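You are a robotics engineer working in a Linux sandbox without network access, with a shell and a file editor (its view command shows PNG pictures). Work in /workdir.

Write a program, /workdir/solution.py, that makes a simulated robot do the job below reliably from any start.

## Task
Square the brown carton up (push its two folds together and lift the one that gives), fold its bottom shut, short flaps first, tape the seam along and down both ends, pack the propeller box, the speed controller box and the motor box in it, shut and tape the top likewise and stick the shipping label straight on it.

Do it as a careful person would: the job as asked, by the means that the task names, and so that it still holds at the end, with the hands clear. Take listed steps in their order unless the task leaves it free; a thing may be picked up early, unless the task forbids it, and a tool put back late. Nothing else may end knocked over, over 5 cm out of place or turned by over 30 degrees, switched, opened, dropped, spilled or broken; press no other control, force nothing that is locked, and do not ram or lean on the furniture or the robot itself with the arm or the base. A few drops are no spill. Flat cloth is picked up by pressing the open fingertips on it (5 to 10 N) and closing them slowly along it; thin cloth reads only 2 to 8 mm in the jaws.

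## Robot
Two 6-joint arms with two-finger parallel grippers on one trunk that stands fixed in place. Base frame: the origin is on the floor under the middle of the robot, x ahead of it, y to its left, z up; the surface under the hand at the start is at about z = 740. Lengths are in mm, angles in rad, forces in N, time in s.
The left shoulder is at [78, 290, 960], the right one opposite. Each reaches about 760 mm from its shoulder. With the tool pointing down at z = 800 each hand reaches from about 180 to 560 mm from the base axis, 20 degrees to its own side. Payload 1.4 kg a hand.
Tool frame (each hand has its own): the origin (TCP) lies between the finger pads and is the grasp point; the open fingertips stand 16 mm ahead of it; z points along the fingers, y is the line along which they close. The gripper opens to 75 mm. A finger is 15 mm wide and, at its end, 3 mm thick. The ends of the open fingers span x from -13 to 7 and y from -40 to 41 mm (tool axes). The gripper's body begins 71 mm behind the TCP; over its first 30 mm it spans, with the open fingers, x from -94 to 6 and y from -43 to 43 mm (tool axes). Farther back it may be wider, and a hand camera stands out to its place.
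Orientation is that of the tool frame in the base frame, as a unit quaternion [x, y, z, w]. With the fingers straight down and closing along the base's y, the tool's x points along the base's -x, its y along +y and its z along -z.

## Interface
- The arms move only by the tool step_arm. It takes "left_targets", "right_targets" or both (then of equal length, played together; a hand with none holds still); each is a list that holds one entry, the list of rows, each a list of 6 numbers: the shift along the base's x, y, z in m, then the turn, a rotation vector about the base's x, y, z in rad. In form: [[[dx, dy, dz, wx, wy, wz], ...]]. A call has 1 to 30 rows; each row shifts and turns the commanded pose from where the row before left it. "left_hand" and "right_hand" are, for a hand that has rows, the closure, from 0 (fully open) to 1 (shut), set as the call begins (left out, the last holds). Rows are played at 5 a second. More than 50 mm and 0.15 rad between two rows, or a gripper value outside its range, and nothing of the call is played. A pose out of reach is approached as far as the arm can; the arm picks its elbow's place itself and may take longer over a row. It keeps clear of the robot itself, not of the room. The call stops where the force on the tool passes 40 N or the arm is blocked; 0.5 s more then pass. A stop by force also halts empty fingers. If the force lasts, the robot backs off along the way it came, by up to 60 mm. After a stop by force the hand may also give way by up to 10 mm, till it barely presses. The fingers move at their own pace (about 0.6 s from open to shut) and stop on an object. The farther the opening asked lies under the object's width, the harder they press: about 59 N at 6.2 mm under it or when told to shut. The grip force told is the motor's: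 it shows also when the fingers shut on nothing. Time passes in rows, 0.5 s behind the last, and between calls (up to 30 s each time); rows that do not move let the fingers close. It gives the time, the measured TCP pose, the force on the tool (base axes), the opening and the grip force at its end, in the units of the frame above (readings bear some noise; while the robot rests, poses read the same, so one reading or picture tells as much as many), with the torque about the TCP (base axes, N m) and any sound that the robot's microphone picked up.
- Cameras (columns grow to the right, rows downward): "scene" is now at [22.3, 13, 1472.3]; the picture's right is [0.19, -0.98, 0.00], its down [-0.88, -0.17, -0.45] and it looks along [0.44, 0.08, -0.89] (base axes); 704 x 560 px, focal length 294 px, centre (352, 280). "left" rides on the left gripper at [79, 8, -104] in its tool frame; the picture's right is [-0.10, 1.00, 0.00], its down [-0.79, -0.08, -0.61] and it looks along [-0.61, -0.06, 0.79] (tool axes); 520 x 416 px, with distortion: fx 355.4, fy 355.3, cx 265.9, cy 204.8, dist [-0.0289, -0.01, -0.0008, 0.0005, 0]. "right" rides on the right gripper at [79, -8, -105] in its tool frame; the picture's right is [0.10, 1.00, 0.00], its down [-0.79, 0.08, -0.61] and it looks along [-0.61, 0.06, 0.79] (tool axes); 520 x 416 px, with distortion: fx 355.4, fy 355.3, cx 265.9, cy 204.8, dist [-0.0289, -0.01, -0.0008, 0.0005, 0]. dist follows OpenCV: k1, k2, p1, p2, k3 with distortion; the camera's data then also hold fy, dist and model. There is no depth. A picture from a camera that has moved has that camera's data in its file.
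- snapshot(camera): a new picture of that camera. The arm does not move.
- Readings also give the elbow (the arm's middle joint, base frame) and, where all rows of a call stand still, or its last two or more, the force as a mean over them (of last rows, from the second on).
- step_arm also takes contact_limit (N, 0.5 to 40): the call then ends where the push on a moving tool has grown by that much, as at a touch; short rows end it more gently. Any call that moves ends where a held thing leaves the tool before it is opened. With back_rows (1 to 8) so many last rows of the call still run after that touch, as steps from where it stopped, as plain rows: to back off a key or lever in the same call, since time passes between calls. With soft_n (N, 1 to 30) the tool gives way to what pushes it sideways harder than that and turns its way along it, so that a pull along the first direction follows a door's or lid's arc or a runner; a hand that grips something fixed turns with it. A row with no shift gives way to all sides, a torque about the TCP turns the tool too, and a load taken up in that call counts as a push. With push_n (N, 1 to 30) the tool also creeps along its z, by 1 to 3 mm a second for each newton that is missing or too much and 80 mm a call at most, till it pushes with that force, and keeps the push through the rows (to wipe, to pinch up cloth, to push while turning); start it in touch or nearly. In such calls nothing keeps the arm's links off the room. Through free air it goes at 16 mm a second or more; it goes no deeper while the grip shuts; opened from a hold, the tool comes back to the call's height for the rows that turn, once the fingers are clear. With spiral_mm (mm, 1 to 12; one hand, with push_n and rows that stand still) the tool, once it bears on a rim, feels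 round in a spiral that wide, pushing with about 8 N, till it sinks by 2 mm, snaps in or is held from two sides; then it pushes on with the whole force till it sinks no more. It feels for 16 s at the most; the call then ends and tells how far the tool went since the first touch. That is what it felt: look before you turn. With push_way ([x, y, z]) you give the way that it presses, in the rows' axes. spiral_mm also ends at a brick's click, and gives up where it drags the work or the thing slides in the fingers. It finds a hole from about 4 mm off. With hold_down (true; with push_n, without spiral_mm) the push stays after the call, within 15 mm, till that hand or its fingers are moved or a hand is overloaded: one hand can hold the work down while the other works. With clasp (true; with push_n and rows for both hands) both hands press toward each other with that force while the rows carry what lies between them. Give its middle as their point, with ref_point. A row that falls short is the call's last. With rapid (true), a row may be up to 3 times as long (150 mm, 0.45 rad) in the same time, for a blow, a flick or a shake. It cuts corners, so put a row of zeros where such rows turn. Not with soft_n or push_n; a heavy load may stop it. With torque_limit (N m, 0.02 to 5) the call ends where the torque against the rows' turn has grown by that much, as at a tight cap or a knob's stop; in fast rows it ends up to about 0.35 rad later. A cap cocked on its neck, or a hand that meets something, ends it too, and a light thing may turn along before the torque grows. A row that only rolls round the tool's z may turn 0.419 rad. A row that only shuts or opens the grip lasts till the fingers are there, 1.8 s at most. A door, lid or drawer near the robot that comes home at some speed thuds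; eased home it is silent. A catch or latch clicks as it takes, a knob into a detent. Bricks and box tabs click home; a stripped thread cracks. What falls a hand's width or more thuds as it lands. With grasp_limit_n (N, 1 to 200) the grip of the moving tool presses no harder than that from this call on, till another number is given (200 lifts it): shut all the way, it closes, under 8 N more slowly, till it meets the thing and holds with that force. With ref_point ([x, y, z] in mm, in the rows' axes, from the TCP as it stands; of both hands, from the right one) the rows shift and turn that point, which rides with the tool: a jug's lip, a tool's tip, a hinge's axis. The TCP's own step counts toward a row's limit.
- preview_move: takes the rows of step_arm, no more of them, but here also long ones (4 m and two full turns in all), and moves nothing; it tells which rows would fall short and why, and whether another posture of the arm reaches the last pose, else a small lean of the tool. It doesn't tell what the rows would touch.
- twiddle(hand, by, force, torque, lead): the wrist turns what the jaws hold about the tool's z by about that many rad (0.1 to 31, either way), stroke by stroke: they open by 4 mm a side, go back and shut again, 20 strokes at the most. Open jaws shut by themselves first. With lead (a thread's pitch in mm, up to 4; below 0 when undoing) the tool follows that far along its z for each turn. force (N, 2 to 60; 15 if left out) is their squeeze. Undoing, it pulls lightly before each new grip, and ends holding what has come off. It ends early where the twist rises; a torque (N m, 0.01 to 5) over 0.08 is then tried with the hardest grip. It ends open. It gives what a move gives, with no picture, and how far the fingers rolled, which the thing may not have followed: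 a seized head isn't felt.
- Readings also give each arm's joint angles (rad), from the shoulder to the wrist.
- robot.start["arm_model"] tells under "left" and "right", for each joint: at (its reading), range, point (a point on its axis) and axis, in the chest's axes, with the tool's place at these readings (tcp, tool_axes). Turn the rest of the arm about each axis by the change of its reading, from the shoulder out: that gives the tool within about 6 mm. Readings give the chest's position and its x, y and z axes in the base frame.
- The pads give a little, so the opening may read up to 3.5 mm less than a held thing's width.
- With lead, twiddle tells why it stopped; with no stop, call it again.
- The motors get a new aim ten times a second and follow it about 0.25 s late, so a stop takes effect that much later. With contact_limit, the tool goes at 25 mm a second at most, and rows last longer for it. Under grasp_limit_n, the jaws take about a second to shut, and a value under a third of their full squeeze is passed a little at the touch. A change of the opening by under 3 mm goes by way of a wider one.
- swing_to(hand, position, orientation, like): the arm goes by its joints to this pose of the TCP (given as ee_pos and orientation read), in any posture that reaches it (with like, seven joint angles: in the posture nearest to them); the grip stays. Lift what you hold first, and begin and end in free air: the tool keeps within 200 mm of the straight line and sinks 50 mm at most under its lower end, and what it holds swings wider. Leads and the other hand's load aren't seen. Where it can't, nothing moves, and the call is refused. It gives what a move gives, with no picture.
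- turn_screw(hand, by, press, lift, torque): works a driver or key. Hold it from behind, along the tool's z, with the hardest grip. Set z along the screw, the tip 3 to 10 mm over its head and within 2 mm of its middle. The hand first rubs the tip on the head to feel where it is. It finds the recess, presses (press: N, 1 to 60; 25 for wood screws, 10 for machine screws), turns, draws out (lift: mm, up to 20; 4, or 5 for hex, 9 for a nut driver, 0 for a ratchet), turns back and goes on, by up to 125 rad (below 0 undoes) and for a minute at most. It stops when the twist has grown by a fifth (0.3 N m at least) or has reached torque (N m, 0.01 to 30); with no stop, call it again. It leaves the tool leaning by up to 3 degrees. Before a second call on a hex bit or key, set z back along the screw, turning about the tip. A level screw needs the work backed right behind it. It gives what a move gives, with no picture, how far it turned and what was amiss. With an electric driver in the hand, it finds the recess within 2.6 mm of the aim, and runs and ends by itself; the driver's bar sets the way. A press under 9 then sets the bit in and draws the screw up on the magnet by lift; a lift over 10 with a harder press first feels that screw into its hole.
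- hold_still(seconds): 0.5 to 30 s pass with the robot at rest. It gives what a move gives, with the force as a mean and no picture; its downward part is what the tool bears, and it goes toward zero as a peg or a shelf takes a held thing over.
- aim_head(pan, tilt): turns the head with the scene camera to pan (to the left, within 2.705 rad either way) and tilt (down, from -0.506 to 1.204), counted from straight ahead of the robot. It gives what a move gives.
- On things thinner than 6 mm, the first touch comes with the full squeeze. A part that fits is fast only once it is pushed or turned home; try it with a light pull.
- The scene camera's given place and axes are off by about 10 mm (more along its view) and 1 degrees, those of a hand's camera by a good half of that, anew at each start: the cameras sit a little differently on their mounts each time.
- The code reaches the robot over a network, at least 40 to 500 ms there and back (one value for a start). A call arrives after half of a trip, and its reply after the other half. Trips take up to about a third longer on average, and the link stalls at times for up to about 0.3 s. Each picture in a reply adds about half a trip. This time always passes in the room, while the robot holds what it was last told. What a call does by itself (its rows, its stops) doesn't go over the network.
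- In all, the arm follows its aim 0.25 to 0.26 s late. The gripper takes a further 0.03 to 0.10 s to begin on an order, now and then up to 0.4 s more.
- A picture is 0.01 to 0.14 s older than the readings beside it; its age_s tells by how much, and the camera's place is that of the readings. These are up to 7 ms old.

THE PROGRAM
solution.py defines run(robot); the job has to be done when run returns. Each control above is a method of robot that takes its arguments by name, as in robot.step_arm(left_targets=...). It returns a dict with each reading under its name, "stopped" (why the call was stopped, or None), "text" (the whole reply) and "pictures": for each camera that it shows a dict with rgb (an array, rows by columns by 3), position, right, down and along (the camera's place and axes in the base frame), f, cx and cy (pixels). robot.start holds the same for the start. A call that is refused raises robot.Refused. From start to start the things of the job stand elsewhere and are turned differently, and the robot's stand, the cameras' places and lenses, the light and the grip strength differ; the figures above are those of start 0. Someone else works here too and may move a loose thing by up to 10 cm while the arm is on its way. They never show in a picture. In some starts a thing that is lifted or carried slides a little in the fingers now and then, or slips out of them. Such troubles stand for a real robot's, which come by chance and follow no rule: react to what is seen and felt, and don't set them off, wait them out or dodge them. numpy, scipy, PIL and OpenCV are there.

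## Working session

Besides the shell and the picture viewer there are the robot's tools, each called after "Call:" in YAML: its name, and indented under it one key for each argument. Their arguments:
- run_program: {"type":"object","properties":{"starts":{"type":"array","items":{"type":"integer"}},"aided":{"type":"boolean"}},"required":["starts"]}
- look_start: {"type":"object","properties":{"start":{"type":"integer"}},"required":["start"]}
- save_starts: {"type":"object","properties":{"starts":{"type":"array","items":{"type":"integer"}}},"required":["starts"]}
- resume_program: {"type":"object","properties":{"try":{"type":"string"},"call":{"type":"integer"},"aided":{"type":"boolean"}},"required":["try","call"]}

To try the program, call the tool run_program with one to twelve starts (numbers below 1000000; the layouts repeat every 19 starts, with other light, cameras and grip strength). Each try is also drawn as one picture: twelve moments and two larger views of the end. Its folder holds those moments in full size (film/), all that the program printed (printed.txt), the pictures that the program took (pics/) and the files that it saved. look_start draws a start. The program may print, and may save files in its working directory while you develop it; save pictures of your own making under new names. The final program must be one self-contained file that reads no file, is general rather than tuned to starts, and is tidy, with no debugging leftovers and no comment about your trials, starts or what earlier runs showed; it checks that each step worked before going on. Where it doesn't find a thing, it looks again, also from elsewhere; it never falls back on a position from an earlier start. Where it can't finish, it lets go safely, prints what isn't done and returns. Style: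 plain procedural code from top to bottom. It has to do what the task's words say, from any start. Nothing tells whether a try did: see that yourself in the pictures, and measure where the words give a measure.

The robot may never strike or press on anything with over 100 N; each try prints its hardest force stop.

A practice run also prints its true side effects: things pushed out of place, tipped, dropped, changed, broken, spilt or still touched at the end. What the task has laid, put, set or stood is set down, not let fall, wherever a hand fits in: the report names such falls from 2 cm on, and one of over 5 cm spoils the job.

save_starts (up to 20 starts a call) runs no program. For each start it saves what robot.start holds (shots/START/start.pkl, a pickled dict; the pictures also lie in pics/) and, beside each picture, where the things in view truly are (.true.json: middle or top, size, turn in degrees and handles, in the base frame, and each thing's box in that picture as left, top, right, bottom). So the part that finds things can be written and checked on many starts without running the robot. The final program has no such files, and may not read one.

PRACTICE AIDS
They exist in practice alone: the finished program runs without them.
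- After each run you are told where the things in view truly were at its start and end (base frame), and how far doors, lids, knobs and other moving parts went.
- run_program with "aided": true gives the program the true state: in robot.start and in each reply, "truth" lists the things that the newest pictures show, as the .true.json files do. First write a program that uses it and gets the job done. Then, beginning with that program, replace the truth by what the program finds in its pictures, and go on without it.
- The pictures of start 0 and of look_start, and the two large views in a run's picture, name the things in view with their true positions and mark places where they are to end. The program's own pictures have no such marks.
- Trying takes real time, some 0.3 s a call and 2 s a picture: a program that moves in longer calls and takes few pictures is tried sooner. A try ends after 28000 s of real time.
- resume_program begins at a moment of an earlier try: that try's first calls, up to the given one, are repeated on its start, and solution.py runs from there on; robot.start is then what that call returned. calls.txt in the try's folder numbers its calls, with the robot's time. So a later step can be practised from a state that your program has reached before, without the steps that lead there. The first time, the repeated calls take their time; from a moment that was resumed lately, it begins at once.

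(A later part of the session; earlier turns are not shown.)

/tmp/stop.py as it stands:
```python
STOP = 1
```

```bash
cd /workdir && cat src/j_carton.py src/z_run.py
```

```text
# ------------------------------------------------------------------ moving the carton

def work(*poses, **options):
    """Move the hands through poses that are given about the carton's place."""
    move(**options, **{hand: [placed(pose[hand], pose.get('place', world.carton.place)) for pose in poses]
                       for hand in HANDS if hand in poses[0]})


def approach(pose):
    """Travel to a pose close to the carton, and check that the carton is still there."""
    travel(**{hand: placed(pose[hand], world.carton.place) for hand in HANDS if hand in pose})
    make_sure_of_carton()


def hovering(pose, back, up=0):
    return {key: backed(value, back, up) if key in HANDS else value for key, value in pose.items()}


def lag(hand):
    """By how much a hand falls short of its goal, about the carton's place."""
    return Rz(-world.carton.place[2]) @ (world.arms[hand].goal.p - measured(hand).p)


def sliding_goal(hand, carton, style, out=0, squeeze=0):
    """Shut fingertips against a fold of the flat carton, or against an end wall of the square one."""
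    inward, (pitch, lean) = SIDE[hand] * LEFT, style
    R = tool(0, pitch, SIDE[hand] * lean)
    if carton.wall < 60:
        reach = LENGTH / 2 + WIDTH / 2 * cos(carton.wall)
        height = TABLE + 2 + tip_depth(R, UP) + (hand == 'right') * WIDTH * sin(carton.wall - 2)
    else:
        reach = LENGTH / 2 + CARD
        height = carton_slabs(carton)[:4, :, 2].mean() - 15 * (carton.turns == INVERTED)
    return Goal(height * UP - (reach + tip_depth(R, LEFT) + out) * inward, R, TIP, 0.0, squeeze * inward)


def tilting_goal(hand, carton, style, share, out=0, squeeze=0, lift=0):
    """Open fingertips against an end wall, a share of the way through a quarter turn."""
    inward = SIDE[hand] * LEFT
    walls = carton_slabs(carton._replace(place=ZERO, turns=carton.turns + share))[:4]
    offset = (-25, 0, 10) if carton.turns % 2 else (-12, 0, 18)
    p = walls.mean((0, 1)) + Ry(90 * share) @ offset + lift * UP - (LENGTH / 2 + CARD + out) * inward
    R = tool(0, style[0] - share * style[1], SIDE[hand] * 50, SIDE[hand] * 90)
    return Goal(p, R, HEEL, 52.0, squeeze * inward + 0.04 * lift * UP)


def clasp_goal(hand, carton, turn, style, share, out=0, squeeze=0, lift=0):
    if turn:
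        return tilting_goal(hand, carton, style, share, out, squeeze, lift)
    return sliding_goal(hand, carton, style, out, squeeze)


def standing_off(hand, carton, turn, style, share):
    out, up = (12, 40) if carton.wall < 60 else (26, 10)
    return backed(clasp_goal(hand, carton, turn, style, share, out), 0, up)


def carrying(carton, turn=0):
    """The job of taking the carton between both hands to a place, maybe with a quarter turn."""
    if turn:
        styles = [(first, span) for span in (90, 76) for first in (56, 66, 46, 76, 36, 86, 96)]
    else:
        styles = [(pitch, lean) for lean in ((0, 20, -15) if carton.wall < 60 else (35, 50))
                  for pitch in (10, 30, -10, 50)]

    def poses(hand, style):
        return ([{hand: clasp_goal(hand, carton, turn, style, share, squeeze=4), 'share': share}
                 for share in (0, 1, 1 / 3, 2 / 3)]
                + [{hand: standing_off(hand, carton, turn, style, share), 'share': share} for share in (0, 1)])
    body = [{'body': carton_body(carton._replace(turns=carton.turns + share * turn)), 'share': share}
            for share in (1, 2 / 3, 1 / 3, 0)[:3 + turn]]
    return [{style: poses(hand, style) for style in styles} for hand in HANDS] + [{None: body}]


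def worth_of(carton, job, *later):
    """How good each place is for a job on the carton, and less so for the jobs after it."""
    easy = job_ease(job(carton), CARTON_PLACES)
    worth = np.where(easy > 0, 3 * np.minimum(easy, 1.2) + 0.3 * easy, -99)
    for next_job in later if (easy > 0).any() else ():
        worth[easy > 0] += np.clip(job_ease(next_job(carton), CARTON_PLACES[easy > 0]) - 0.3, 0, 0.9)
    return worth


def carry(turn, worth, job=None):
    """Take the carton, with a quarter turn or none, to a place of high worth, cleared for a job."""
    places, worth = CARTON_PLACES[worth > -9], worth[worth > -9]
    for _ in range(8):
        carton = world.carton
        way = job_ease(carrying(carton, turn), places, carton.place) if len(places) else worth
        if not (way > 0).any():
            raise Trouble('there is no place for the carton')
        score = worth + 4 * np.minimum(way, 1) - 99 * (way <= 0) - norm(places - carton.place, axis=1) / 1000
        after = carton._replace(place=places[score.argmax()], turns=(carton.turns + turn) % 4)
        styles, room = best_styles(carrying(carton, turn), after.place, carton.place)
        if not make_room(np.vstack([room, best_styles(job(after), after.place)[1]]) if job else room):
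            break
        survey()

    def pose(share, goal=clasp_goal, **options):
        both = {hand: goal(hand, carton, turn, style, share, **options) for hand, style in zip(HANDS, styles)}
        return {**both, 'place': carton.place + share * (after.place - carton.place)}

    squeeze, lift = (5, 10) if turn else (4 if world.packed else 2.2, 0)
    approach(pose(0, standing_off))
    work(pose(0, out=10), rest=2)
    settle(*HANDS, within=2 if carton.wall < 60 else 4)
    work(pose(0, squeeze=1), step=4, rest=2)
    work(pose(0, squeeze=squeeze), rest=2)
    if abs(lag('left')[1] - lag('right')[1]) > 16:
        raise Trouble('the hands do not hold the carton')
    world.maybe = [after]
    work(*[pose(share, squeeze=squeeze, lift=lift) for share in np.linspace(0, 1, 10)[1:]], step=12, turn=3.5)
    work(pose(1, squeeze=squeeze, lift=-lift / 2), step=4, rest=2)
    world.carton, world.maybe = after, [carton]
    work(pose(1), pose(1, out=10), step=5)
    work(pose(1, standing_off))
    world.maybe = []
    park()
    world.maybe = [carton]
    survey()


def arrange(job, *later):
    """Bring the carton to where a job can be done and clear the way; gives the styles to do it in."""
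    moves = 0
    for _ in range(10):
        parts, place = job(world.carton), world.carton.place
        easy = job_ease(parts, place[None])[0]
        if easy < 0.7 - 0.2 * moves:
            worth = worth_of(world.carton, job, *later)
            if easy < max(0.1, worth.max() / 4.5 - 0.25):
                carry(0, worth, job)
                moves = min(moves + 1, 3)
                continue
        styles, room = best_styles(parts, place)
        if not make_room(room):
            return styles
        survey()
    raise Trouble('there is no place for the carton')


def turn_ease(carton, places):
    """The ease of the start and the end of a quarter turn, from each place to each."""
    ends = [rate([{style: [pose for pose in poses if pose['share'] == share] for style, poses in part.items()}
                  for part in carrying(carton, 1)], places) for share in (0, 1)]
    easy = np.min([np.minimum(first[:, :, None], last[:, None]).max(0) for first, last in zip(*ends)], 0)
    far = norm((places[:, None] - places) * [1, 1, 4], axis=2)
    return np.minimum(easy, 1.2) - np.maximum(far - 90, 0) / 150


def turn_to(turns, job, *later):
    """Roll the carton away from the robot by quarter turns, to end at a place for a job."""
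    moves = 0
    for _ in range(10):
        if world.carton.turns == turns:
            return
        after = world.carton._replace(turns=(world.carton.turns + 1) % 4)
        if after.turns == turns:
            worth = np.maximum(worth_of(after, job, *later), 0) / 3
        else:
            worth = 1.5 * np.maximum(turn_ease(after, CARTON_PLACES).max(1), 0)
        easy = turn_ease(world.carton, np.vstack([world.carton.place, CARTON_PLACES]))[:, 1:]
        if easy[0].max() < max(0.1, min(0.7, easy.max() - 0.2) - 0.2 * moves):
            carry(0, np.where(easy > 0, 4 * easy + worth, -99).max(1)[1:])
            moves += 1
        else:
            carry(1, np.where(easy[0] > 0, worth, -99))
            moves = 0
    raise Trouble('the carton does not stand as it should')


# ------------------------------------------------------------------ squaring

def fold_pose(carton, yaws, wall, push=0, down=(0, 0), out=0):
    """The left hand as a stop at the left fold, and the right one at the fold that rises."""
    left = np.array([0, LENGTH / 2 + WIDTH / 2 * cos(carton.wall), TABLE + CARD])
    right = left - (LENGTH + WIDTH * cos(wall)) * LEFT + WIDTH * sin(wall) * UP
    force = push * unit(left - right)
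    return {'left': Goal(left + (4 + out) * LEFT - CARD * UP, tool(yaws[0], 0, -48), np.array([-3.0, 3, 16]),
                         0.0, -force[1] * LEFT - down[0] * UP),
            'right': Goal(right - out * LEFT, tool(yaws[1], 0, 45), np.array([-3.0, 6, 16]),
                          6.0, force - down[1] * UP),
            'body': carton_body(carton._replace(wall=wall), (left + right) / 2 * LEFT)}


def squaring(carton):
    def poses(key, yaw):
        way = [fold_pose(carton, (yaw, yaw), wall, push, (4, 0)) for wall, push in ((2, 10), (60, 6), (110, 5))]
        way.append(hovering(fold_pose(carton, (yaw, yaw), 2, out=8), 0, 25))
        way.append(hovering(way[0], 60) if key == 'left' else fold_pose(carton, (yaw, yaw), 135, down=(0, 5)))
        return [{key: pose[key]} for pose in way]
    return [{yaw: poses(key, yaw) for yaw in yaws}
            for key, yaws in (('left', (15, 0, 28)), ('right', (0, -12, -22)), ('body', (0,)))]


def square_up():
    """Push the folds together, lift the right one and bend it well past square, as it springs back."""
    if world.carton.wall > 78:
        return
    yaws = arrange(squaring)
    carton = world.carton

    def pose(*args, **options):
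        return fold_pose(carton, yaws, *args, **options)

    def shape(wall):
        shift = WIDTH / 2 * (cos(carton.wall) - cos(wall)) * LEFT
        return carton._replace(place=carton.place + Rz(carton.place[2]) @ shift, wall=wall)

    def press(walls, forces):
        work(*[{'right': pose(wall, down=(0, force))['right'], 'place': carton.place}
               for wall, force in zip(walls, forces)], rest=2)

    flat = carton.wall < 7
    wall = 2 if flat else carton.wall
    approach(hovering(pose(wall, out=8), 0, 25))
    work(pose(wall, out=8), step=5, rest=2)
    settle(*HANDS)
    work(pose(wall, 2, (1, flat)), step=3, rest=3)
    work(pose(wall, 7, (4, 2 * flat)), rest=2)
    world.maybe = [shape(wall) for wall in range(15, 100, 15)]
    if flat:
        for push in range(8, 21, 2):
            work(pose(9, push, (4, 0)), step=4, rest=3)
            if lag('right')[2] < 8 or abs(lag('left')[1] - lag('right')[1]) > 20:
                break
    for wall, push in ((14, 12), (20, 9), (30, 7), (45, 6.5), (60, 6), (75, 5.5), (90, 5), (110, 5)):
        if wall > carton.wall:
            if abs(lag('left')[1] - lag('right')[1]) > 30 or abs(lag('right')[2]) > 25:
                raise Trouble('a hand has slipped off its fold')
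            work(pose(wall, push, (4, 0)), step=6, rest=2)

    work(pose(114, 1, (2, 6)), step=8)
    work({'left': pose(114)['left']}, {'left': backed(pose(114)['left'], 60)})
    world.carton, world.maybe = shape(114), []
    park(left=5)
    world.maybe = [shape(wall) for wall in (60, 75, 90)]
    press(range(120, 139, 6), (6, 5.5, 5, 4.5))
    press(range(130, 76, -9), (3.5, 4, 4, 4, 3, 3))
    press([80], [0])
    move(right=backed(world.arms['right'].goal, 15, 15))
    world.carton = shape(88)
    survey()
    if world.carton.wall <= 78:
        raise Trouble('the carton has sprung back')


# ------------------------------------------------------------------ folding the flaps

def upper_flaps(carton):
    """Which flaps are the upper ones: the two short ones by hand, and the near and the far long one."""
    if carton.turns == INVERTED:
        return {'left': 3, 'right': 1}, (0, 2)
    return {'left': 7, 'right': 5}, (6, 4)


def on_flap(carton, index, angle, radius):
    """The middle of a flap, so far from its hinge, and the direction in which it shuts."""
    flap = carton_slabs(with_flaps(carton, [index], angle)._replace(place=ZERO))[4 + index]
    return (flap[0] + flap[5]) / 2 + radius * unit(flap[2] - flap[0]), unit(flap[0] - flap[1])


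def short_flap_goal(hand, carton, pitch, angle, push=1, out=0):
    p, shutting = on_flap(carton, upper_flaps(carton)[0][hand], angle, 55)
    R = tool(0, pitch, SIDE[hand] * 31, SIDE[hand] * 90)
    return Goal(p - (CARD / 2 + tip_depth(R, shutting) + out) * shutting, R, TIP, 0.0,
                push * min(3, 0.3 + angle / 40) * shutting)


def short_folding(carton):
    def pose(pitch, angle, **options):
        return {hand: short_flap_goal(hand, carton, pitch, angle, **options) for hand in HANDS}
    return [{pitch: [pose(pitch, 138), pose(pitch, 80), pose(pitch, 0), pose(pitch, 0, push=0, out=25),
                     {'body': carton_body(carton)}] for pitch in (4, -6)}]


def fold_short_flaps():
    """Push both short flaps in at once, well past shut."""
    flaps = list(upper_flaps(world.carton)[0].values())
    if world.carton.flaps[flaps].min() > 62:
        return
    pitch = arrange(short_folding, long_folding)[0]
    carton, first = world.carton, world.carton.flaps[flaps].min()

    def pose(angle, **options):
        return {hand: short_flap_goal(hand, carton, pitch, max(angle, carton.flaps[flap] * (angle < 100)),
                                      **options) for hand, flap in zip(HANDS, flaps)}

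    approach(pose(first, push=0, out=25))
    work(pose(first, push=0, out=10))
    world.maybe = [with_flaps(carton, flaps, angle) for angle in (40, 80)]
    for angles in np.array_split(np.arange(first, 140, 10) + (138 - first) % 10, 3):
        work(*[pose(angle) for angle in angles], step=6, rest=2)
    work(*[pose(angle, push=0) for angle in range(126, 65, -12)])
    work(pose(66, push=0, out=25))
    world.carton, world.maybe = with_flaps(carton, flaps, 81), [carton]
    survey()
    if world.carton.flaps[flaps].min() <= 62:
        raise Trouble('the short flaps do not stay down')


def pinch_goal(carton, index, style, angle, down=0, jaws=0.0):
    """Fingers that come along a long flap from its end and lean with it."""
    hand, lean, roll = style
    p, shutting = on_flap(carton, index, angle, 50)
    R = tool(0, angle * np.sign(p[0]), SIDE[hand] * lean, SIDE[hand] * roll)
    return {hand: Goal(p - 85 * SIDE[hand] * LEFT, R, ZERO, jaws, -down * UP)}


def long_folding(carton):
    def poses(index, style):
        return [pinch_goal(carton, index, style, 72, 9), pinch_goal(carton, index, style, 0, 9),
                hovering(pinch_goal(carton, index, style, 0, jaws=34.0), 65),
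                hovering(pinch_goal(carton, index, style, 42, jaws=24.0), 65)]
    styles = [('left', lean, 90) for lean in (74, 62)]
    return ([{style: poses(index, style) for style in styles} for index in upper_flaps(carton)[1]]
            + [{None: [{'body': carton_body(carton)}]}])


def bend_long_flaps():
    """Pinch each long flap and bend it in, so that one hand can then press both down."""
    for k, index in enumerate(upper_flaps(world.carton)[1]):
        if world.carton.flaps[index] > 27:
            continue
        style = arrange(lambda carton: long_folding(carton)[k:])[0]
        carton, first = world.carton, max(world.carton.flaps[index], 0)

        def pose(*args, **options):
            return pinch_goal(carton, index, style, *args, **options)

        approach(hovering(pose(first, jaws=34.0), 65))
        work(pose(first, jaws=34.0), rest=2)
        grip(style[0], 0.0)
        world.maybe = [with_flaps(carton, [index], 36)]
        work(pose(first, 9))
        work(*[pose(angle, 9) for angle in np.linspace(first, 72, 10)[1:]], turn=2.3, rest=2)
        work(pose(62, 6), pose(52, 3), pose(42, 1), turn=3.5)
        grip(style[0], 24.0)
        work(hovering(pose(42, jaws=24.0), 65))
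        world.carton, world.maybe = world.maybe[0], [carton]
        survey()
        if world.carton.flaps[index] <= 27:
            raise Trouble('a long flap does not stay bent')


# ------------------------------------------------------------------ the job

def invert():
    turn_to(INVERTED, short_folding, long_folding)


def set_upright():
    turn_to(UPRIGHT, packing, short_folding)


STEPS = (('find the things', take_stock),
         ('square the carton up', square_up),
         ('stand it on its head', invert),
         ('fold the short bottom flaps', fold_short_flaps),
         ('fold the long bottom flaps', bend_long_flaps),
         ('tape the bottom', tape_seam),
         ('turn it upright', set_upright),
         ('pack the boxes', pack),
         ('fold the short top flaps', fold_short_flaps),
         ('fold the long top flaps', bend_long_flaps),
         ('tape the top', tape_seam),
         ('stick the label on', stick_label),
         ('put the tape gun back', return_gun))


def attempt(name, step):
    """Do a step; after a trouble, draw back, look again and go on from what is seen."""
    for tries in range(5):
        try:
            if tries:
                withdraw()
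                if step != take_stock:
                    survey()
            step()
            return True
        except (Trouble, world.robot.Refused) as trouble:
            print('%s: %s' % (name, trouble))
    return False


def start(robot):
    world.places, world.carton, world.maybe = {}, None, []
    world.head_errors, world.packed, world.stowage = np.zeros(6), [], None
    start_arms(robot)


def run(robot):
    start(robot)
    for k, (name, step) in enumerate(STEPS):
        if not attempt(name, step):
            print('Not done: ' + ', '.join(name for name, _ in STEPS[k:]))
            break
    withdraw()
```

```bash
cd /workdir && cat src/k_taping.py dev/dry3.py dev/x2.py
```

```text
# ------------------------------------------------------------------ taping

TAPING_GRASP = gun_grasp(15, 180)
GUN_UPRIGHT = np.array([[0, 0, -1], [0, -1, 0], [-1, 0, 0.0]])


def top_of(carton):
    return carton_slabs(carton)[:4, :, 2].max() + CARD / 2


def roller_goal(carton, along, height, tilt, push=0, down=0):
    """The gun's roller so far along the seam and over the top, with its handle tilted ahead."""
    held = holding('tape gun', TAPING_GRASP)
    return held._replace(p=np.array([0, along, top_of(carton) + height]), R=Rx(-tilt) @ GUN_UPRIGHT @ held.R,
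                         point=(GUN_ROLLER + GUN_HEIGHT * UP - held.p) @ held.R, force=push * LEFT - down * UP)


def straddle_goal(carton, angle, down=0, push=0):
    """The left fingers, one on each long flap, as those stand at an angle."""
    height = top_of(carton) + 7.5 * sin(42) + 55 * cos(angle) + CARD / 2 * (sin(angle) - 1)
    jaws = min(2 * (71.8 - 55 * sin(angle) + CARD / 2 * cos(angle)), 75)
    return Goal(np.array([0, 65, height]), tool(0, 0, -42, -90), TIP, jaws, push * LEFT - down * UP)


def steady_goal(carton, down=0, push=0):
    """The left fingers on the far edge of the top, out of the gun's way."""
    return Goal(np.array([58, 60, top_of(carton)]), tool(-140, 50), HEEL, 0.0, push * LEFT - down * UP)


def taping(carton):
    def pose(left, *roller):
        return {'left': left, 'right': roller_goal(carton, *roller)}
    first, second = straddle_goal(carton, 90, 11.5), steady_goal(carton, 11)
    return [{None: [pose(second, 117, -50, 56, -5.5), pose(first, -117, -50, -25, 5.5),
                    pose(second, 150, -30, 45), pose(second, 117, -50, 32, -4),
                    pose(backed(straddle_goal(carton, 36), 0, 50), -145, 30, -15),
                    pose(first, -135, -50, -25), pose(first, -40, 10, 0, 1, 7),
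                    pose(backed(second, 0, 40), -40, 10, 0, 1, 7), pose(second, 30, 10, 20, 1, 7),
                    pose(second, 88, 10, 50, 0, 7), {'body': carton_body(carton)}]}]


def ready_gun():
    """Lay the gun where it is out of the way and can be taken up for taping."""
    seek('tape gun')
    place = world.places['tape gun']
    if grasp_ease('tape gun', 'right', TAPING_GRASP, place[None])[0] < 0.5:
        if not put_aside('tape gun', carton_body(world.carton) + [*world.carton.place[:2], 0, 100]):
            raise Trouble('the tape gun cannot be taken up')
        seek('tape gun')


def run_tape():
    """Hold the long flaps down, and roll the tape up one end, along the seam and down the other."""
    carton = world.carton
    flaps = list(upper_flaps(carton)[1])

    def roll(*stops, **options):
        work(*[{'right': roller_goal(carton, *stop)} for stop in stops], **options)

    def hold(*goals, **options):
        work(*[{'left': goal} for goal in goals], **options)

    def rips(count, where):
        if world.heard.count('rip') < count:
            raise Trouble('the tape has not stuck ' + where)
        world.heard = []

    first = max(carton.flaps[flaps].min(), 36)
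    approach({'left': backed(straddle_goal(carton, first), 0, 50), 'right': roller_goal(carton, -145, 30, -15)})
    hold(backed(straddle_goal(carton, first), 0, 3), rest=2)
    for angle in (45, 55, 65, 75, 90):
        if angle > first or angle == 90:
            hold(straddle_goal(carton, angle, 11.5 * sin(angle)), step=6, rest=2)
    world.maybe = [with_flaps(carton, flaps, 90)]
    if abs(lag('left')[2]) > 10:
        raise Trouble('the long flaps do not lie shut')

    world.heard = []
    roll((-135, -50, -25), step=12, rest=3)
    settle('right')
    roll((-118, -50, -25), step=5)
    work(*[{'left': straddle_goal(carton, 90, 11.5, push), 'right': roller_goal(carton, -117, -50, -25, press)}
           for push, press in ((0, 2), (-2.5, 5.5))], rest=3)
    roll((-117, -6, -25, 5.5), step=5, rest=2)
    work({'left': straddle_goal(carton, 90, 11.5), 'right': roller_goal(carton, -117, -6, -25, 1)})
    roll((-117, 4, -22), (-112, 12, -18), (-96, 12, -12), step=4, rest=2)
    settle('right')
    roll((-96, 10, -12, 0.5, 2), (-96, 10, -12, 1, 7), rest=3)
    roll((-70, 10, -5, 1, 7), (-40, 10, 0, 1, 7), step=5, rest=2)
    rips(1, 'at the start')

    hold(straddle_goal(carton, 90), rest=2)
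    hold(backed(straddle_goal(carton, 90), 30, 25), step=6)
    world.carton, world.maybe = world.maybe[0], [carton]
    travel(left=placed(backed(steady_goal(carton), 0, 40), carton.place))
    hold(backed(steady_goal(carton), 0, 1), step=8, rest=2)
    hold(steady_goal(carton, 11), rest=2)
    roll((-10, 10, 8, 1, 7), (30, 10, 20, 1, 7), (60, 10, 35, 1, 7), (88, 10, 50, 0, 7), step=5, turn=3, rest=2)

    world.arms['right'].trim = np.zeros(6)
    roll((92, 10, 52, 0, 1), (112, 14, 55), (123, 6, 56), (121, -10, 56), step=4, rest=2)
    settle('right')
    work(*[{'left': steady_goal(carton, 11, push), 'right': roller_goal(carton, 117, -10, 56, press, 0.5)}
           for push, press in ((0, -2), (2.5, -5.5))], rest=3)
    roll((117, -50, 56, -5.5, 0.5), step=4, rest=2)
    for tilt in (48, 40, 32, 26):
        if 'snap' not in world.heard:
            roll((117, -50, tilt, -4), turn=2.3, rest=2)
    work({'left': steady_goal(carton, 11), 'right': roller_goal(carton, 121, -50, 38)})
    roll((150, -30, 45), (150, 50, 40), step=8)
    hold(steady_goal(carton), backed(steady_goal(carton), 20, 40), step=8)
    if 'snap' not in world.heard:
        raise Trouble('the tape has not been cut')


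def tape_seam():
    if not world.arms['right'].goal.cargo.name:
        ready_gun()
        arrange(taping)
        seek('tape gun')
        world.gun_rest = world.places['tape gun']
        pick('tape gun', 'right', TAPING_GRASP)
    run_tape()
    put('tape gun', 'right', TAPING_GRASP, world.gun_rest)
    survey()


def return_gun():
    seek('tape gun')
    if has_moved(world.places['tape gun'], world.gun_home):
        if not relocate('tape gun', world.gun_home[None], np.ones(1)):
            raise Trouble('the tape gun cannot be put back')
        seek('tape gun')
        if norm(world.places['tape gun'][:2] - world.gun_home[:2]) > 25:
            raise Trouble('the tape gun is not where it was')


# ------------------------------------------------------------------ packing

# For each box, in the order of packing: its middle across and along the carton, how far ahead of
# it and how deep the fingertips hold it, and the hand's pitch and lean. The hand with its camera
# is nearly as long as the carton, which leaves little choice.
STOWAGE = {'propeller box': (36, 0, 22, 16, 12, 12),
           'speed controller box': (-24, 60, -16, 14, 18, -4),
           'motor box': (-24, -16, 13, 12, 1, -4)}


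def stowing_grasp(name, yaw):
    ahead, depth, pitch = STOWAGE[name][2:5]
    return box_grasp(name, yaw, pitch, ahead, depth)


def stow_goal(name, style, height=0):
    """A box in the hand, so high over its place in the carton."""
    across, along, _, _, _, lean = STOWAGE[name]
    end, side = style[1:]
    held = holding(name, stowing_grasp(name, 0))
    R = Ry(-side * lean) @ Rz(90 * end)
    floor = TABLE + 2 * CARD + BOXES[name][1] / 2 * abs(sin(lean))
    p = [side * across, end * along, floor] + R @ (held.p - TABLE * UP)
    p[0] -= side * across * min(height / 160, 1)
    return held._replace(p=p + height * UP, R=R @ held.R)


def packing(carton):
    styles = [(hand, end, side) for hand in HANDS for end in (1, -1) for side in (1, -1)
              if world.stowage in (None, (end, side))]
    names = [name for name in STOWAGE if name not in world.packed]
    return [{style: [{style[0]: stow_goal(name, style, height)} for name in names for height in (0, 180)]
             for style in styles}, {None: [{'body': carton_body(carton)}]}]


def pack_box(name):
    style = arrange(packing, short_folding)[0]
    hand = style[0]
    grasps = [stowing_grasp(name, yaw) for yaw in box_yaws(name)]

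    def eases(places):
        return np.array([grasp_ease(name, hand, grasp, places) for grasp in grasps])

    seek(name)
    if eases(world.places[name][None]).max() < 0.4:
        spots = spots_for(name)
        if not relocate(name, spots, np.clip(eases(spots).max(0) - 0.6, 0, 0.7)):
            raise Trouble('the %s is out of reach' % name)
        seek(name)
    grasp = grasps[eases(world.places[name][None]).argmax()]
    pick(name, hand, grasp)

    approach({hand: stow_goal(name, style, 180)})
    settle(hand, within=3)
    work(*[{hand: stow_goal(name, style, height)} for height in (160, 40)], step=12)
    goal = placed(stow_goal(name, style), world.carton.place)
    let_go(hand, goal, BOXES[name][1] + 8)
    world.packed, world.stowage = world.packed + [name], style[1:]
    work(*[{hand: stow_goal(name, style, height)._replace(jaws=BOXES[name][1] + 8, cargo=NOTHING)}
           for height in (40, 160, 180)], step=15)
    survey()


def pack():
    for name in STOWAGE:
        if name not in world.packed:
            pack_box(name)


# ------------------------------------------------------------------ labelling

def label_goal(style, height=2, jaws=0.0):
    """The fingers at the label's near end, in a frame that lies at that end and runs along it."""
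    yaw, pitch, roll = style
    return Goal(np.array([16.0, 0, height]), tool(yaw, pitch, 0, roll), TIP, jaws)


def with_label(goal):
    spheres = np.array([[ahead, 0, 0] for ahead in (25, 60)]) @ goal.R + TIP
    return goal._replace(cargo=Cargo('label', 0.0, 0.0, ZERO, np.c_[spheres, [30, 30]]))


def peeling(style):
    """Up to the label, round its end, and up and back with it; about the feeder's place."""
    goal = shifted(label_goal(style, jaws=30.0), LABEL_END)
    return [shifted(goal, [-45, 0, 50]), shifted(goal, [-34, 0, 0]), goal] + [
        shifted(goal, by, jaws=0.0) for by in ([-4, 0, 13], [-14, 0, 38], [-29, 0, 68], [-45, 0, 105])]


def label_place(hand, side):
    """Where the label's near end is to lie: lengthwise on the top, beside the seam."""
    return np.array([side * 33, -SIDE[hand] * 50, SIDE[hand] * 90])


def laying_pose(carton, style, height=6):
    hand, grasp, side, _ = style
    return {hand: placed(with_label(label_goal(grasp, top_of(carton) + height)), label_place(hand, side))}


def pressing_pose(carton, style, along, across=0, height=0, down=0):
    hand, _, side, (yaw, pitch) = style
    R = tool(yaw, pitch)
    goal = Goal(np.array([along, across, top_of(carton) + tip_depth(R, UP) + height]), R, TIP, 0.0, -down * UP)
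    return {OTHER[hand]: placed(goal, label_place(hand, side))}


def labelling(carton):
    grasps = [(hand, (yaw, pitch, roll)) for hand in HANDS for yaw in (0, -25, 25) for pitch in (60, 48)
              for roll in (90, -90)]
    eases = [ease([{hand: goal} for goal in peeling(grasp)], world.places['label feeder'][None],
                  obstacles('label feeder', 'carton'))[0] for hand, grasp in grasps]
    scores = [min(easy, 1) - abs(grasp[0]) / 100 - (60 - grasp[1]) / 50
              for easy, (hand, grasp) in zip(eases, grasps)]
    grasps = [grasps[i] for i in np.argsort(scores)[::-1][:3] if scores[i] > max(scores) - 0.35]
    styles = [(hand, grasp, side, press) for hand, grasp in grasps for side in (1, -1)
              for press in ((150, 25), (-150, 25), (-100, 25), (100, 25))]
    return [{style: [{**laying_pose(carton, style), **pressing_pose(carton, style, 76, down=5)},
                     laying_pose(carton, style, 80), pressing_pose(carton, style, 10, height=40),
                     hovering(laying_pose(carton, style), 70)] for style in styles},
            {None: [{'body': carton_body(carton)}]}]


def stick_label():
    style = arrange(labelling)[0]
    carton, (hand, grasp) = world.carton, style[:2]
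    seek('label feeder')
    way = [placed(goal, world.places['label feeder']) for goal in peeling(grasp)]
    travel(**{hand: way[0]})
    move(rest=2, **{hand: way[1]})
    settle(hand)
    move(step=8, rest=3, **{hand: way[2]})
    grip(hand, 0.0)
    move(step=5, **{hand: way[3:-1] + [with_label(way[-1])]})

    approach(laying_pose(carton, style, 80))
    work(laying_pose(carton, style, 40), rest=2)
    settle(hand)
    work(laying_pose(carton, style), step=5, rest=2)
    travel(**{OTHER[hand]: placed(pressing_pose(carton, style, 76, height=40)[OTHER[hand]], carton.place)})
    work(pressing_pose(carton, style, 76), step=8, rest=2)
    work(pressing_pose(carton, style, 76, down=5), rest=3)
    goal = world.arms[hand].goal._replace(jaws=15.0, cargo=NOTHING)
    back = Rz(carton.place[2]) @ (-SIDE[hand] * LEFT)
    move(rest=3, **{hand: shifted(goal, 6 * UP)})
    move(step=5, **{hand: [shifted(goal, 6 * UP + 25 * back), shifted(goal, 40 * UP + 60 * back)]})
    park(**{hand: 5 if hand == 'left' else 30})
    work(pressing_pose(carton, style, 76), pressing_pose(carton, style, 76, height=12))
    for along, across in ((45, 0), (88, -18), (88, 18), (12, -18), (12, 18)):
        work(*[pressing_pose(carton, style, along, across, height, down)
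               for height, down in ((12, 0), (0, 0), (0, 5), (0, 5), (0, 5), (0, 0), (12, 0))], step=8)
    work(pressing_pose(carton, style, 12, 18, 50))
    survey()
"""dry3.py layout [seed]: whole job with ideal arms and eyes; log /tmp/dry/N/out.txt, map /tmp/dry/N/map.png"""
import sys,pickle,os,glob,time,numpy as np
s0=int(sys.argv[1]); seed=int(sys.argv[2]) if len(sys.argv)>2 else 0; D='/tmp/dry/%d'%s0; os.makedirs(D,exist_ok=True); os.chdir(D); STOP=99
exec(compile(''.join(open(f).read() for f in sorted(glob.glob('/workdir/src/*.py'))+['/workdir/dev/overlay.py','/workdir/dev/x2.py','/workdir/dev/top.py']),'all','exec'))
open('all.py','w').write(''.join(open(f).read() for f in sorted(glob.glob('/workdir/src/*.py'))+['/workdir/dev/overlay.py','/workdir/dev/x2.py']))
dev.dry=True; st=pickle.load(open('/workdir/shots/%d/start.pkl'%s0,'rb')); rng=np.random.default_rng(seed); maps=[]
class Robot:
    class Refused(Exception): pass
    def __init__(s): s.start=st; s.r=dict(st)
    def step_arm(s,**k):
        s.r['time']+=.2*max(len(k.get(h+'_targets',[[]])[0]) for h in HANDS)+1; dev.n+=1
        return dict(s.r,heard='rip, rip, rip, snap')
    def __getattr__(s,n): return lambda **k: dict(s.r)
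start(Robot()); dev.width={}; dev.bad=[]
def readings(h): return world.arms[h].wanted
def opening(h): g=world.arms[h].goal; return max(g.jaws,g.cargo.width-1.5,dev.width.get(h,0))
_pick=pick
def pick(name,hand,grasp):
    dev.last=name; dev.width[hand]=holding(name,grasp).cargo.width-1.5; _pick(name,hand,grasp); dev.width={}
def take(camera): dev.views+=1; return SimpleNamespace(camera=camera)
def find(view,name,near=None): return near
def find_carton(view,beliefs):
    world.quality=0; c=beliefs[0]; maps.append(topmap(world.places,c,title=str(dev.n),k=.28))
    return c._replace(place=c.place+rng.normal(0,1,3)*[4,4,1.5]*(seed>0))
def make_sure_of_carton(): pass
def check_tape(): pass
def check_packed(*a): pass
def check_label(*a): pass
_p2=play
def play(paths,goals,rest):
    n=max(len(p) for p in paths.values()); S={h:arm_spheres(h,paths[h][np.minimum(np.arange(n),len(paths[h])-1),:6],max(goals[h].jaws,goals[h].cargo.width),goals[h].cargo) if h in paths else spheres_now(h)[None] for h in HANDS}
    _p2(paths,goals,rest); out=[]
    for h in paths:
        for name,so in [(n,solids_of(n,p)) for n,p in world.places.items()]+[('fix',FIXTURES)]:
            g=gaps(S[h][:,:-2],so).min()
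            if g<6 and name!=getattr(dev,'last',0): out.append('%s-%s %.0f'%(h[0],name,g))
        for name,so in (('carton',carton_slabs(world.carton)),('table',TABLE_TOP)):
            g=gaps(S[h][:,4:-2],so).min()
            if g<0: log('         near',h[0],name,'%.0f'%g,np.unravel_index(gaps(S[h][:,4:-2],so).argmin(),S[h][:,4:-2].shape[:2])[1]+4)
    g=sphere_gap(S['left'],S['right']).min()
    if g<10: out.append('arms %.0f'%g)
    if out: log('         HIT',*out); dev.bad+=out
pl,cp=pickle.load(open('/workdir/dev/layouts.pkl','rb'))[s0]; world.places=dict(pl); world.carton=Carton(cp,FLAT,2.0,np.zeros(8)); world.gun_home=pl['tape gun']
world.front=max(obstacles('leaflet')[len(FIXTURES):].reshape(-1,3)[:,0].min(),190)
if seed:
    for h in HANDS: world.arms[h].errors=rng.normal(0,1,24)*ARM_ERRORS
t=time.time(); res='OK'; maps.append(topmap(world.places,world.carton,title='start',k=.28))
for k,(name,step) in list(enumerate(STEPS))[1:]:
    log('STEP',k,name)
    try: step()
    except Exception as e: log(traceback.format_exc()); res='FAIL %s: %r'%(name,e); pickle.dump(plain(world),open('world.pkl','wb')); break
_out.flush(); T=open('out.txt').read()
sys.stdout.write('%d %s cpu %.0f sim %.0f calls %d views %d carries %d picks %d %s\n'%(s0,res,time.time()-t,world.reply['time'],dev.n,dev.views,T.count('>> carry'),T.count('>> pick'),sorted(set(dev.bad))[:6]))
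maps.append(topmap(world.places,world.carton,[spheres_now(h) for h in HANDS],title='end',k=.28)); maps+=[maps[0]*0]*(-len(maps)%5)
cv2.imwrite('map.png',np.vstack([np.hstack(maps[i:i+5]) for i in range(0,len(maps),5)])[...,::-1])


def fmt(c): return 'T%d %s wall %.0f flaps %s' % (c.turns, np.round(c.place, 1), c.wall, np.round(c.flaps).astype(int))
def print(*a): log('PRINT', *a)
_survey = survey
def survey():
    _survey(); log('%4d    SEEN' % dev.n, fmt(world.carton), 'q', np.array(world.quality))
    if dev.dry: return
    c, known, res = true_carton(dev.truth_carton, world.carton)
    if c: log('        TRUE', fmt(c), 'known', ''.join('01'[int(k)] for k in known), 'res %.1f' % res, 'err', world.carton.place - c.place)
_take2 = take
def take(camera):
    v = _take2(camera)
    if camera == 'scene': dev.truth_carton = dev.seen
    return v
_find = find
def find(view, name, near=None):
    p = _find(view, name, near); t = true_place(name) if {'tape gun': 'red tape gun', 'leaflet': 'carton leaflet'}.get(name, name) in dev.seen else None
    if not dev.dry and (sys._getframe(1).f_code.co_name != 'survey' or p is None or (t is not None and has_moved(p, t, 90))):
        log('%4d    FIND' % dev.n, view.camera, name, p, 'q %.2f' % np.ravel(world.quality)[0], 'err', None if p is None or t is None else np.r_[(p - t)[:2], wrap(p[2] - t[2])])
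    return p
def traced(name):
    f = globals()[name]
    def g(*a, **k):
        log('%4d  >> %s' % (dev.n, name), *[x.__name__ if callable(x) else x for x in a if isinstance(x, (str, int)) or callable(x) or (isinstance(x, np.ndarray) and x.shape == (3,))])
        r = f(*a, **k)
        if r is not None: log('      << %s' % name, r)
        return r
    globals()[name] = g
for _n in ('arrange', 'carry', 'pick', 'put', 'relocate', 'put_aside', 'withdraw', 'run_tape'): traced(_n)
_job_ease = job_ease
def job_ease(job, places, start=None):
    e = _job_ease(job, places, start); log('      ease max %.2f at %s, n>0.7: %d of %d' % (e.max(), places[e.argmax()], (e > .7).sum(), len(e))); return e
def checkpoint(k):
    if dev.dry: return
    world.reply = world.robot.hold_still(seconds=0.5); os.makedirs('ckpt', exist_ok=True)
    pickle.dump({'world': plain(world), 'k': k, 'truth': dev.truth}, open('ckpt/%02d_%04d_%.1f.pkl' % (k, dev.n, world.reply['time']), 'wb'))
    log('CHECKPOINT step %d call %d' % (k, dev.n))
def restore(path, robot):
    d = pickle.load(open(path, 'rb')); vars(world).update(vars(unplain(d['world']))); world.robot = robot; dev.truth = d['truth']; dev.n = int(os.path.basename(path).split('_')[1])
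    log('RESUMED', path); return d['k']
def run(robot):
    import glob
    robot = Recorder(robot); world.arms = {}; first = 0
    try:
        if dev.dry: first = restore(dev.dry, robot)
        elif robot.start['time'] > 1:
            def miss(p): r = pickle.load(open(p, 'rb'))['world']['reply']; return sum(np.abs(np.array(r[h + '_joint angles']) - robot.start[h + '_joint angles']).sum() for h in HANDS) + abs(r['time'] - robot.start['time']) / 100
            paths = [p for p in glob.glob('/workdir/runs/*/ckpt/*.pkl') if abs(float(p[:-4].split('_')[-1]) - robot.start['time']) < 3]
            first = restore(min(sorted(paths)[::-1], key=miss), robot)
        else: dev.truth = {t['name']: t for t in robot.start.get('truth', [])}; start(robot)
        for k, (name, step) in list(enumerate(STEPS))[first:]:
            if k > first: checkpoint(k)
            if k >= STOP: break
            log('STEP', k, name, 'cpu %.0f' % _time.process_time())
            if not attempt(name, step): log('GAVE UP', name); withdraw(); break
        else: withdraw(); log('ALL DONE')
    except Exception: log(traceback.format_exc())
    log('END time %.0f calls %d cpu %.0f' % (world.reply['time'], dev.n, _time.process_time()))
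    if not dev.dry: dump()
```

```bash
cd /workdir && cat dev/dall.sh dev/emap.py dev/overlay.py dev/b.sh dev/sum.sh dev/layouts.py dev/off.py
```

```text
#!/bin/bash
# dall.sh seed layouts...
export OMP_NUM_THREADS=1 OPENBLAS_NUM_THREADS=1; seed=$1; shift; printf '%s\n' "$@" | xargs -P2 -I{} python3 /workdir/dev/dry3.py {} $seed 2>&1 | cut -c1-230
"""ease maps; exec after off.py"""
world.places={}; world.carton=None; world.maybe=[]; world.packed=[]; world.stowage=None
world.arms={h:SimpleNamespace(errors=np.zeros(24)) for h in HANDS}
def show(job,title,xs=(360,400,440,480),ys=range(30,-361,-30),yaws=(-20,0,20,30,40,50),solids=None):
    P=grid(xs,ys,yaws); so=obstacles() if solids is None else solids
    e=np.min([np.max([ease(p,P,so) for p in part.values()],0) for part in job],0).reshape(len(xs),len(ys),len(yaws))
    print(title,' y:',ys[0],'..',ys[-1]); print('     '+''.join(('yaw%d'%w).ljust(len(ys)+2) for w in yaws))
    for i in range(len(xs))[::-1]: print(xs[i],' '+'  '.join(''.join('.' if v<0 else '%d'%min(9,v*5) for v in e[i,:,k]) for k in range(len(yaws))))
def C(turns,wall=90,flaps=np.zeros(8)): return Carton(ZERO,turns,wall,np.array(flaps,float))
def why(poses,place,solids=None):
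    place=np.array(place,float); so=obstacles() if solids is None else solids
    for k,pose in enumerate(poses):
        o=[]; A=[]; B=[]
        for h in HANDS:
            if h in pose:
                g=placed(pose[h],place); q,m=solve(h,g); aims=q+outer_torques(chain(h,q),g)/STIFFNESS; S=arm_spheres(h,q,g.jaws,g.cargo); Sa=arm_spheres(h,aims,g.jaws); A.append(S); B.append(Sa)
                mm=np.minimum(q-LOWEST,HIGHEST-q); ma=np.minimum(aims-LOWEST,HIGHEST-aims); gs=gaps(S[:-3],so)
                o.append('%s m%.2f J%d %.2f aimJ%d %.2f gap %.0f(#%d) aimfix %.0f self %.0f'%(h[0],m,mm.argmin()+1,mm.min(),ma.argmin()+1,ma.min(),gs.min(),gs.argmin(),gaps(Sa[:-3],FIXTURES).min(),sphere_gap(Sa[:-20],Sa[-6:])-10))
        if len(A)==2: o.append('arms %.0f %.0f'%(sphere_gap(*A),sphere_gap(*B)))
        print(k,' | '.join(o))

# ================================================================== DEV OVERLAY
import pickle, os, traceback, time as _time, copy, sys
np.set_printoptions(precision=1, suppress=True, linewidth=200)
_out = open('out.txt', 'w')
def log(*a): _out.write(' '.join(map(str, a)) + '\n'); _out.flush()
dev = SimpleNamespace(n=0, truth={}, seen={}, log=[], views=0, dry=False)
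class Recorder:
    def __init__(s, robot): s.robot = robot; s.start = robot.start; s.Refused = robot.Refused
    def __getattr__(s, name):
        def call(**kw):
            r = getattr(s.robot, name)(**kw); dev.n += 1
            if name == 'snapshot': dev.seen = {t['name']: t for t in r.get('truth', [])}; dev.truth.update(dev.seen)
            if r.get('heard'): log('      HEARD', r['heard'])
            for l in r.get('text', '').split('\n'):
                if 'out of reach' in l or 'leant' in l or l.startswith('stopped'): log('      !!', l.replace('out of reach, approached as far as the arm can', '')[:160])
            dev.log.append((dev.n, name, kw, {k: v for k, v in r.items() if k != 'pictures'}, {h: (a.sent.copy(), a.wanted.copy(), a.drift.copy(), a.trim.copy(), a.goal.cargo.name) for h, a in world.arms.items()}))
            return r
        return call
def plain(x):
    if isinstance(x, tuple) and hasattr(x, '_fields'): return {'_t': type(x).__name__, **{k: plain(v) for k, v in x._asdict().items()}}
    if isinstance(x, SimpleNamespace): return {'_t': 'SimpleNamespace', **{k: plain(v) for k, v in vars(x).items() if k not in ('robot',)}}
    if isinstance(x, dict): return {k: plain(v) for k, v in x.items() if k not in ('pictures',)}
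    if isinstance(x, list): return [plain(v) for v in x]
    return x
def unplain(x):
    if isinstance(x, list): return [unplain(v) for v in x]
    if isinstance(x, dict):
        d = {k: unplain(v) for k, v in x.items() if k != '_t'}
        return globals()[x['_t']](**d) if '_t' in x else d
    return x
_take = take
def take(camera):
    v = _take(camera); os.makedirs('views', exist_ok=True); dev.views += 1; v.n = dev.n
    if not dev.dry:
        d = {k: x for k, x in vars(v).items() if k in ('camera', 'read_p', 'read_R', 'f', 'centre', 'dist', 'arms', 'q', 'load', 'p', 'R', 'n')}
        pickle.dump({'view': d, 'png': cv2.imencode('.png', v.rgb)[1], 'truth': dev.seen, 'world': plain(world)}, open('views/%04d_%s.pkl' % (dev.n, camera), 'wb'))
    return v
def felt(h):
    a = world.arms[h]; q = readings(h); links = chain(h, q)
    t = STIFFNESS * (a.sent - q - a.trim - FRICTION[h] * a.drift) - outer_torques(links, a.goal._replace(force=ZERO))
    A = np.array([torques(links, links[0] + links[1] @ a.goal.point, e) for e in np.eye(3)]).T; w = 1 / np.array([.3, 1.2, 1.2, .2, .2, .2])
    return np.linalg.lstsq(A * w[:, None], t * w, rcond=None)[0]
_play = play
def play(paths, goals, rest):
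    try: _play(paths, goals, rest)
    finally:
        f = sys._getframe(1)
        while f.f_code.co_name in ('move', 'run', 'travel', 'grip', '<lambda>') and f.f_back: f = f.f_back
        for h in paths:
            g, m = goals[h], measured(h)
            log('%4d %4.0f %s' % (dev.n, world.reply['time'], f.f_code.co_name[:12]), h[0], g.p.round(0), 'e', m.p - g.p, rotvec(m.R @ g.R.T) / DEG, 'F', felt(h), 'w%.0f' % opening(h))
def dump(): pickle.dump(dev.log, open('log.pkl', 'wb'))
def true_place(name):
    t = dev.truth.get({'tape gun': 'red tape gun', 'leaflet': 'carton leaflet'}.get(name, name))
    if not t: return None
    p = np.array([*t['centre'][:2], t['yaw']], float)
    if name in ('label feeder', 'leaflet'): p[2] = wrap(p[2] + 90)
    if name == 'leaflet': p[:2] -= (Rz(p[2]) @ [96.5, 0, 0])[:2]
    return p
WALLS = ('front', 'right', 'back', 'left')
PARTS = [w + ' wall' for w in WALLS] + [w + ' ' + e + ' flap' for e in ('bottom', 'top') for w in WALLS]
def true_carton(truth, guess):
    idx, cs, wall, flaps, known = [], [], guess.wall, np.array(guess.flaps, float), np.zeros(8, bool)
    for i, n in enumerate(PARTS):
        t = truth.get('brown carton' + (' ' + n if i else ''))
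        if t:
            idx.append(i); cs.append(t['centre'])
            if i > 3: flaps[i - 4] = t['now']; known[i - 4] = True
            elif i: wall = 180 - t['now'] if i == 2 else t['now']
    if len(idx) < 2: return None, known, 0
    c = guess._replace(wall=wall, flaps=flaps); s = carton_slabs(c._replace(place=np.zeros(3))).mean(1)[idx]
    r = least_squares(lambda x: (at_place(s, x) - cs).ravel(), np.array(guess.place, float))
    return c._replace(place=r.x), known, np.abs(r.fun).max()
#!/bin/bash
# b.sh STOP [extra.py] : dev build that stops before step STOP
echo "STOP = ${1:-99}" > /tmp/stop.py; /workdir/dev/build.sh /tmp/stop.py dev/x2.py $2
#!/bin/bash
# log without the per-move lines
grep -v "^ *[0-9]* *[0-9]* [a-z_<>]* [lr] \[" "$1" | cut -c1-${2:-170}
"""collect true start layouts from dumped views -> dev/layouts.pkl"""
exec(open('/workdir/dev/off.py').read())
P='/workdir/dev/layouts.pkl'; L=pickle.load(open(P,'rb')) if os.path.exists(P) else {}
for run in sys.argv[1:]:
    for d in glob.glob('/workdir/runs/%s_start*'%run):
        s=int(d.split('start')[-1])%19; tr={}
        for p in sorted(glob.glob(d+'/views/*.pkl'))[:26]:
            for k,v in pickle.load(open(p,'rb'))['truth'].items(): tr.setdefault(k,v)
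        import json
        for f in glob.glob('/workdir/shots/%d/pics/*.true.json'%s):
            for t in json.load(open(f))['things']: tr.setdefault(t['name'],t)
        dev.truth=tr; pl={n:true_place(n) for n in (*BOXES,'tape gun','label feeder','leaflet')}
        if pl['leaflet'] is None:
            v=load(sorted(glob.glob(d+'/views/*scene.pkl'))[0]); world.maybe=[]; world.places={}; world.carton=None; world.places['tape gun']=find(v,'tape gun')
            world.carton=find_carton(v,[Carton(np.array([400.0, -200.0, 0.0]), FLAT, 2.0, np.zeros(8))]); pl['leaflet']=find(v,'leaflet')
        L[s]=(pl,true_carton(tr,Carton(np.array([400,-200,0.]),FLAT,2.0,np.zeros(8)))[0].place); print(s,[k for k in pl if pl[k] is None])
pickle.dump(L,open(P,'wb'))
"""offline: exec src + overlay in this namespace, load dumped views"""
import glob, os, sys, pickle
os.makedirs('/tmp/off', exist_ok=True); os.chdir('/tmp/off')
exec(compile(''.join(open(f).read() for f in sorted(glob.glob('/workdir/src/*.py')) + ['/workdir/dev/overlay.py']), 'src', 'exec'))
def load(path, setworld=True):
    d = pickle.load(open(path, 'rb')); v = SimpleNamespace(**d['view']); v.rgb = cv2.imdecode(d['png'], 1); v.truth = d['truth']; v.path = path
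    v.world = d['world']
    if setworld: vars(world).update(vars(unplain(d['world'])))
    if 'prepare' in globals(): prepare(v)
    return v
def views(run, cam=''): return sorted(glob.glob('/workdir/runs/%s/views/*%s.pkl' % (run, cam)))
def mont(ims, cols, path='/tmp/m.png', w=None):
    if w: ims = [cv2.resize(i, (w, int(w * i.shape[0] / i.shape[1])), interpolation=cv2.INTER_AREA if w < i.shape[1] else cv2.INTER_CUBIC) for i in ims]
    H, W = max(i.shape[0] for i in ims), max(i.shape[1] for i in ims); out = np.zeros((H * -(-len(ims) // cols), W * cols, 3), np.uint8)
    for k, i in enumerate(ims): out[k // cols * H:k // cols * H + i.shape[0], k % cols * W:k % cols * W + i.shape[1]] = i
    cv2.imwrite(path, out[..., ::-1])
S8 = (1, 2, 4, 6, 9, 12, 14, 18)
def calibrated(s):
    """views of run 042 with their calibrated cameras, moved into the true frame"""
    E = pickle.load(open('/workdir/dev/cal042.pkl', 'rb'))[s]; vs = [load(p) for p in views('042_start%d' % s)]
    L = {e[0]: e for e in pickle.load(open('/workdir/runs/042_start%d/log.pkl' % s, 'rb'))}; dev.truth = {}
    c = np.r_[E['true'][:2], 0]; R = Rz(-E['carton'][2])
    for v in vs:
        if v.camera != 'scene': v.q = v.q - BACKLASH * L[v.n][4][v.camera][2]
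        place_view(v, E[v.camera]); v.p = c + R @ (v.p - c - E['carton'] * [1, 1, 0]); v.R = R @ v.R; dev.truth.update(v.truth)
    return vs
def ortho(v, place, z, half, k=3, R=None):
    g = np.stack(np.meshgrid(np.arange(-half[0] * k, half[0] * k), -np.arange(-half[1] * k, half[1] * k)), -1) / k
    P = np.dstack([g, 0 * g[..., 0]]); P = at_place((P if R is None else P @ R.T) + np.array(z if np.ndim(z) else [0, 0, z]), place)
    return cv2.remap(v.rgb, project(v, P).astype(np.float32), None, cv2.INTER_CUBIC)
def ticks(im, k, step=10):
    im = im.copy(); h, w = im.shape[:2]
    for t in range(-300, 301, step):
        c = (255, 255, 0) if t % 50 == 0 else (0, 255, 255); l = 14 if t % 50 == 0 else 7
        for y in (0, h // 2 - l // 2, h - l): cv2.line(im, (int(w // 2 + t * k), y), (int(w // 2 + t * k), y + l), c)
        for x in (0, w // 2 - l // 2, w - l): cv2.line(im, (x, int(h // 2 + t * k)), (x + l, int(h // 2 + t * k)), c)
    return im
```

```bash
cd /workdir && cat dev/build.sh && dev/b.sh 3 && python3 -c "import ast;ast.parse(open('solution.py').read())" && wc -l solution.py
```

```text
#!/bin/bash
# build.sh            -> final solution.py ;  build.sh x.py -> dev solution with overlay and x.py
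cd /workdir; if [ -z "$1" ]; then cat src/*.py > solution.py; else cat src/*.py dev/overlay.py "$@" > solution.py; fi; python3 -m py_compile solution.py; date
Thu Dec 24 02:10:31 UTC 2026
2185 solution.py
```

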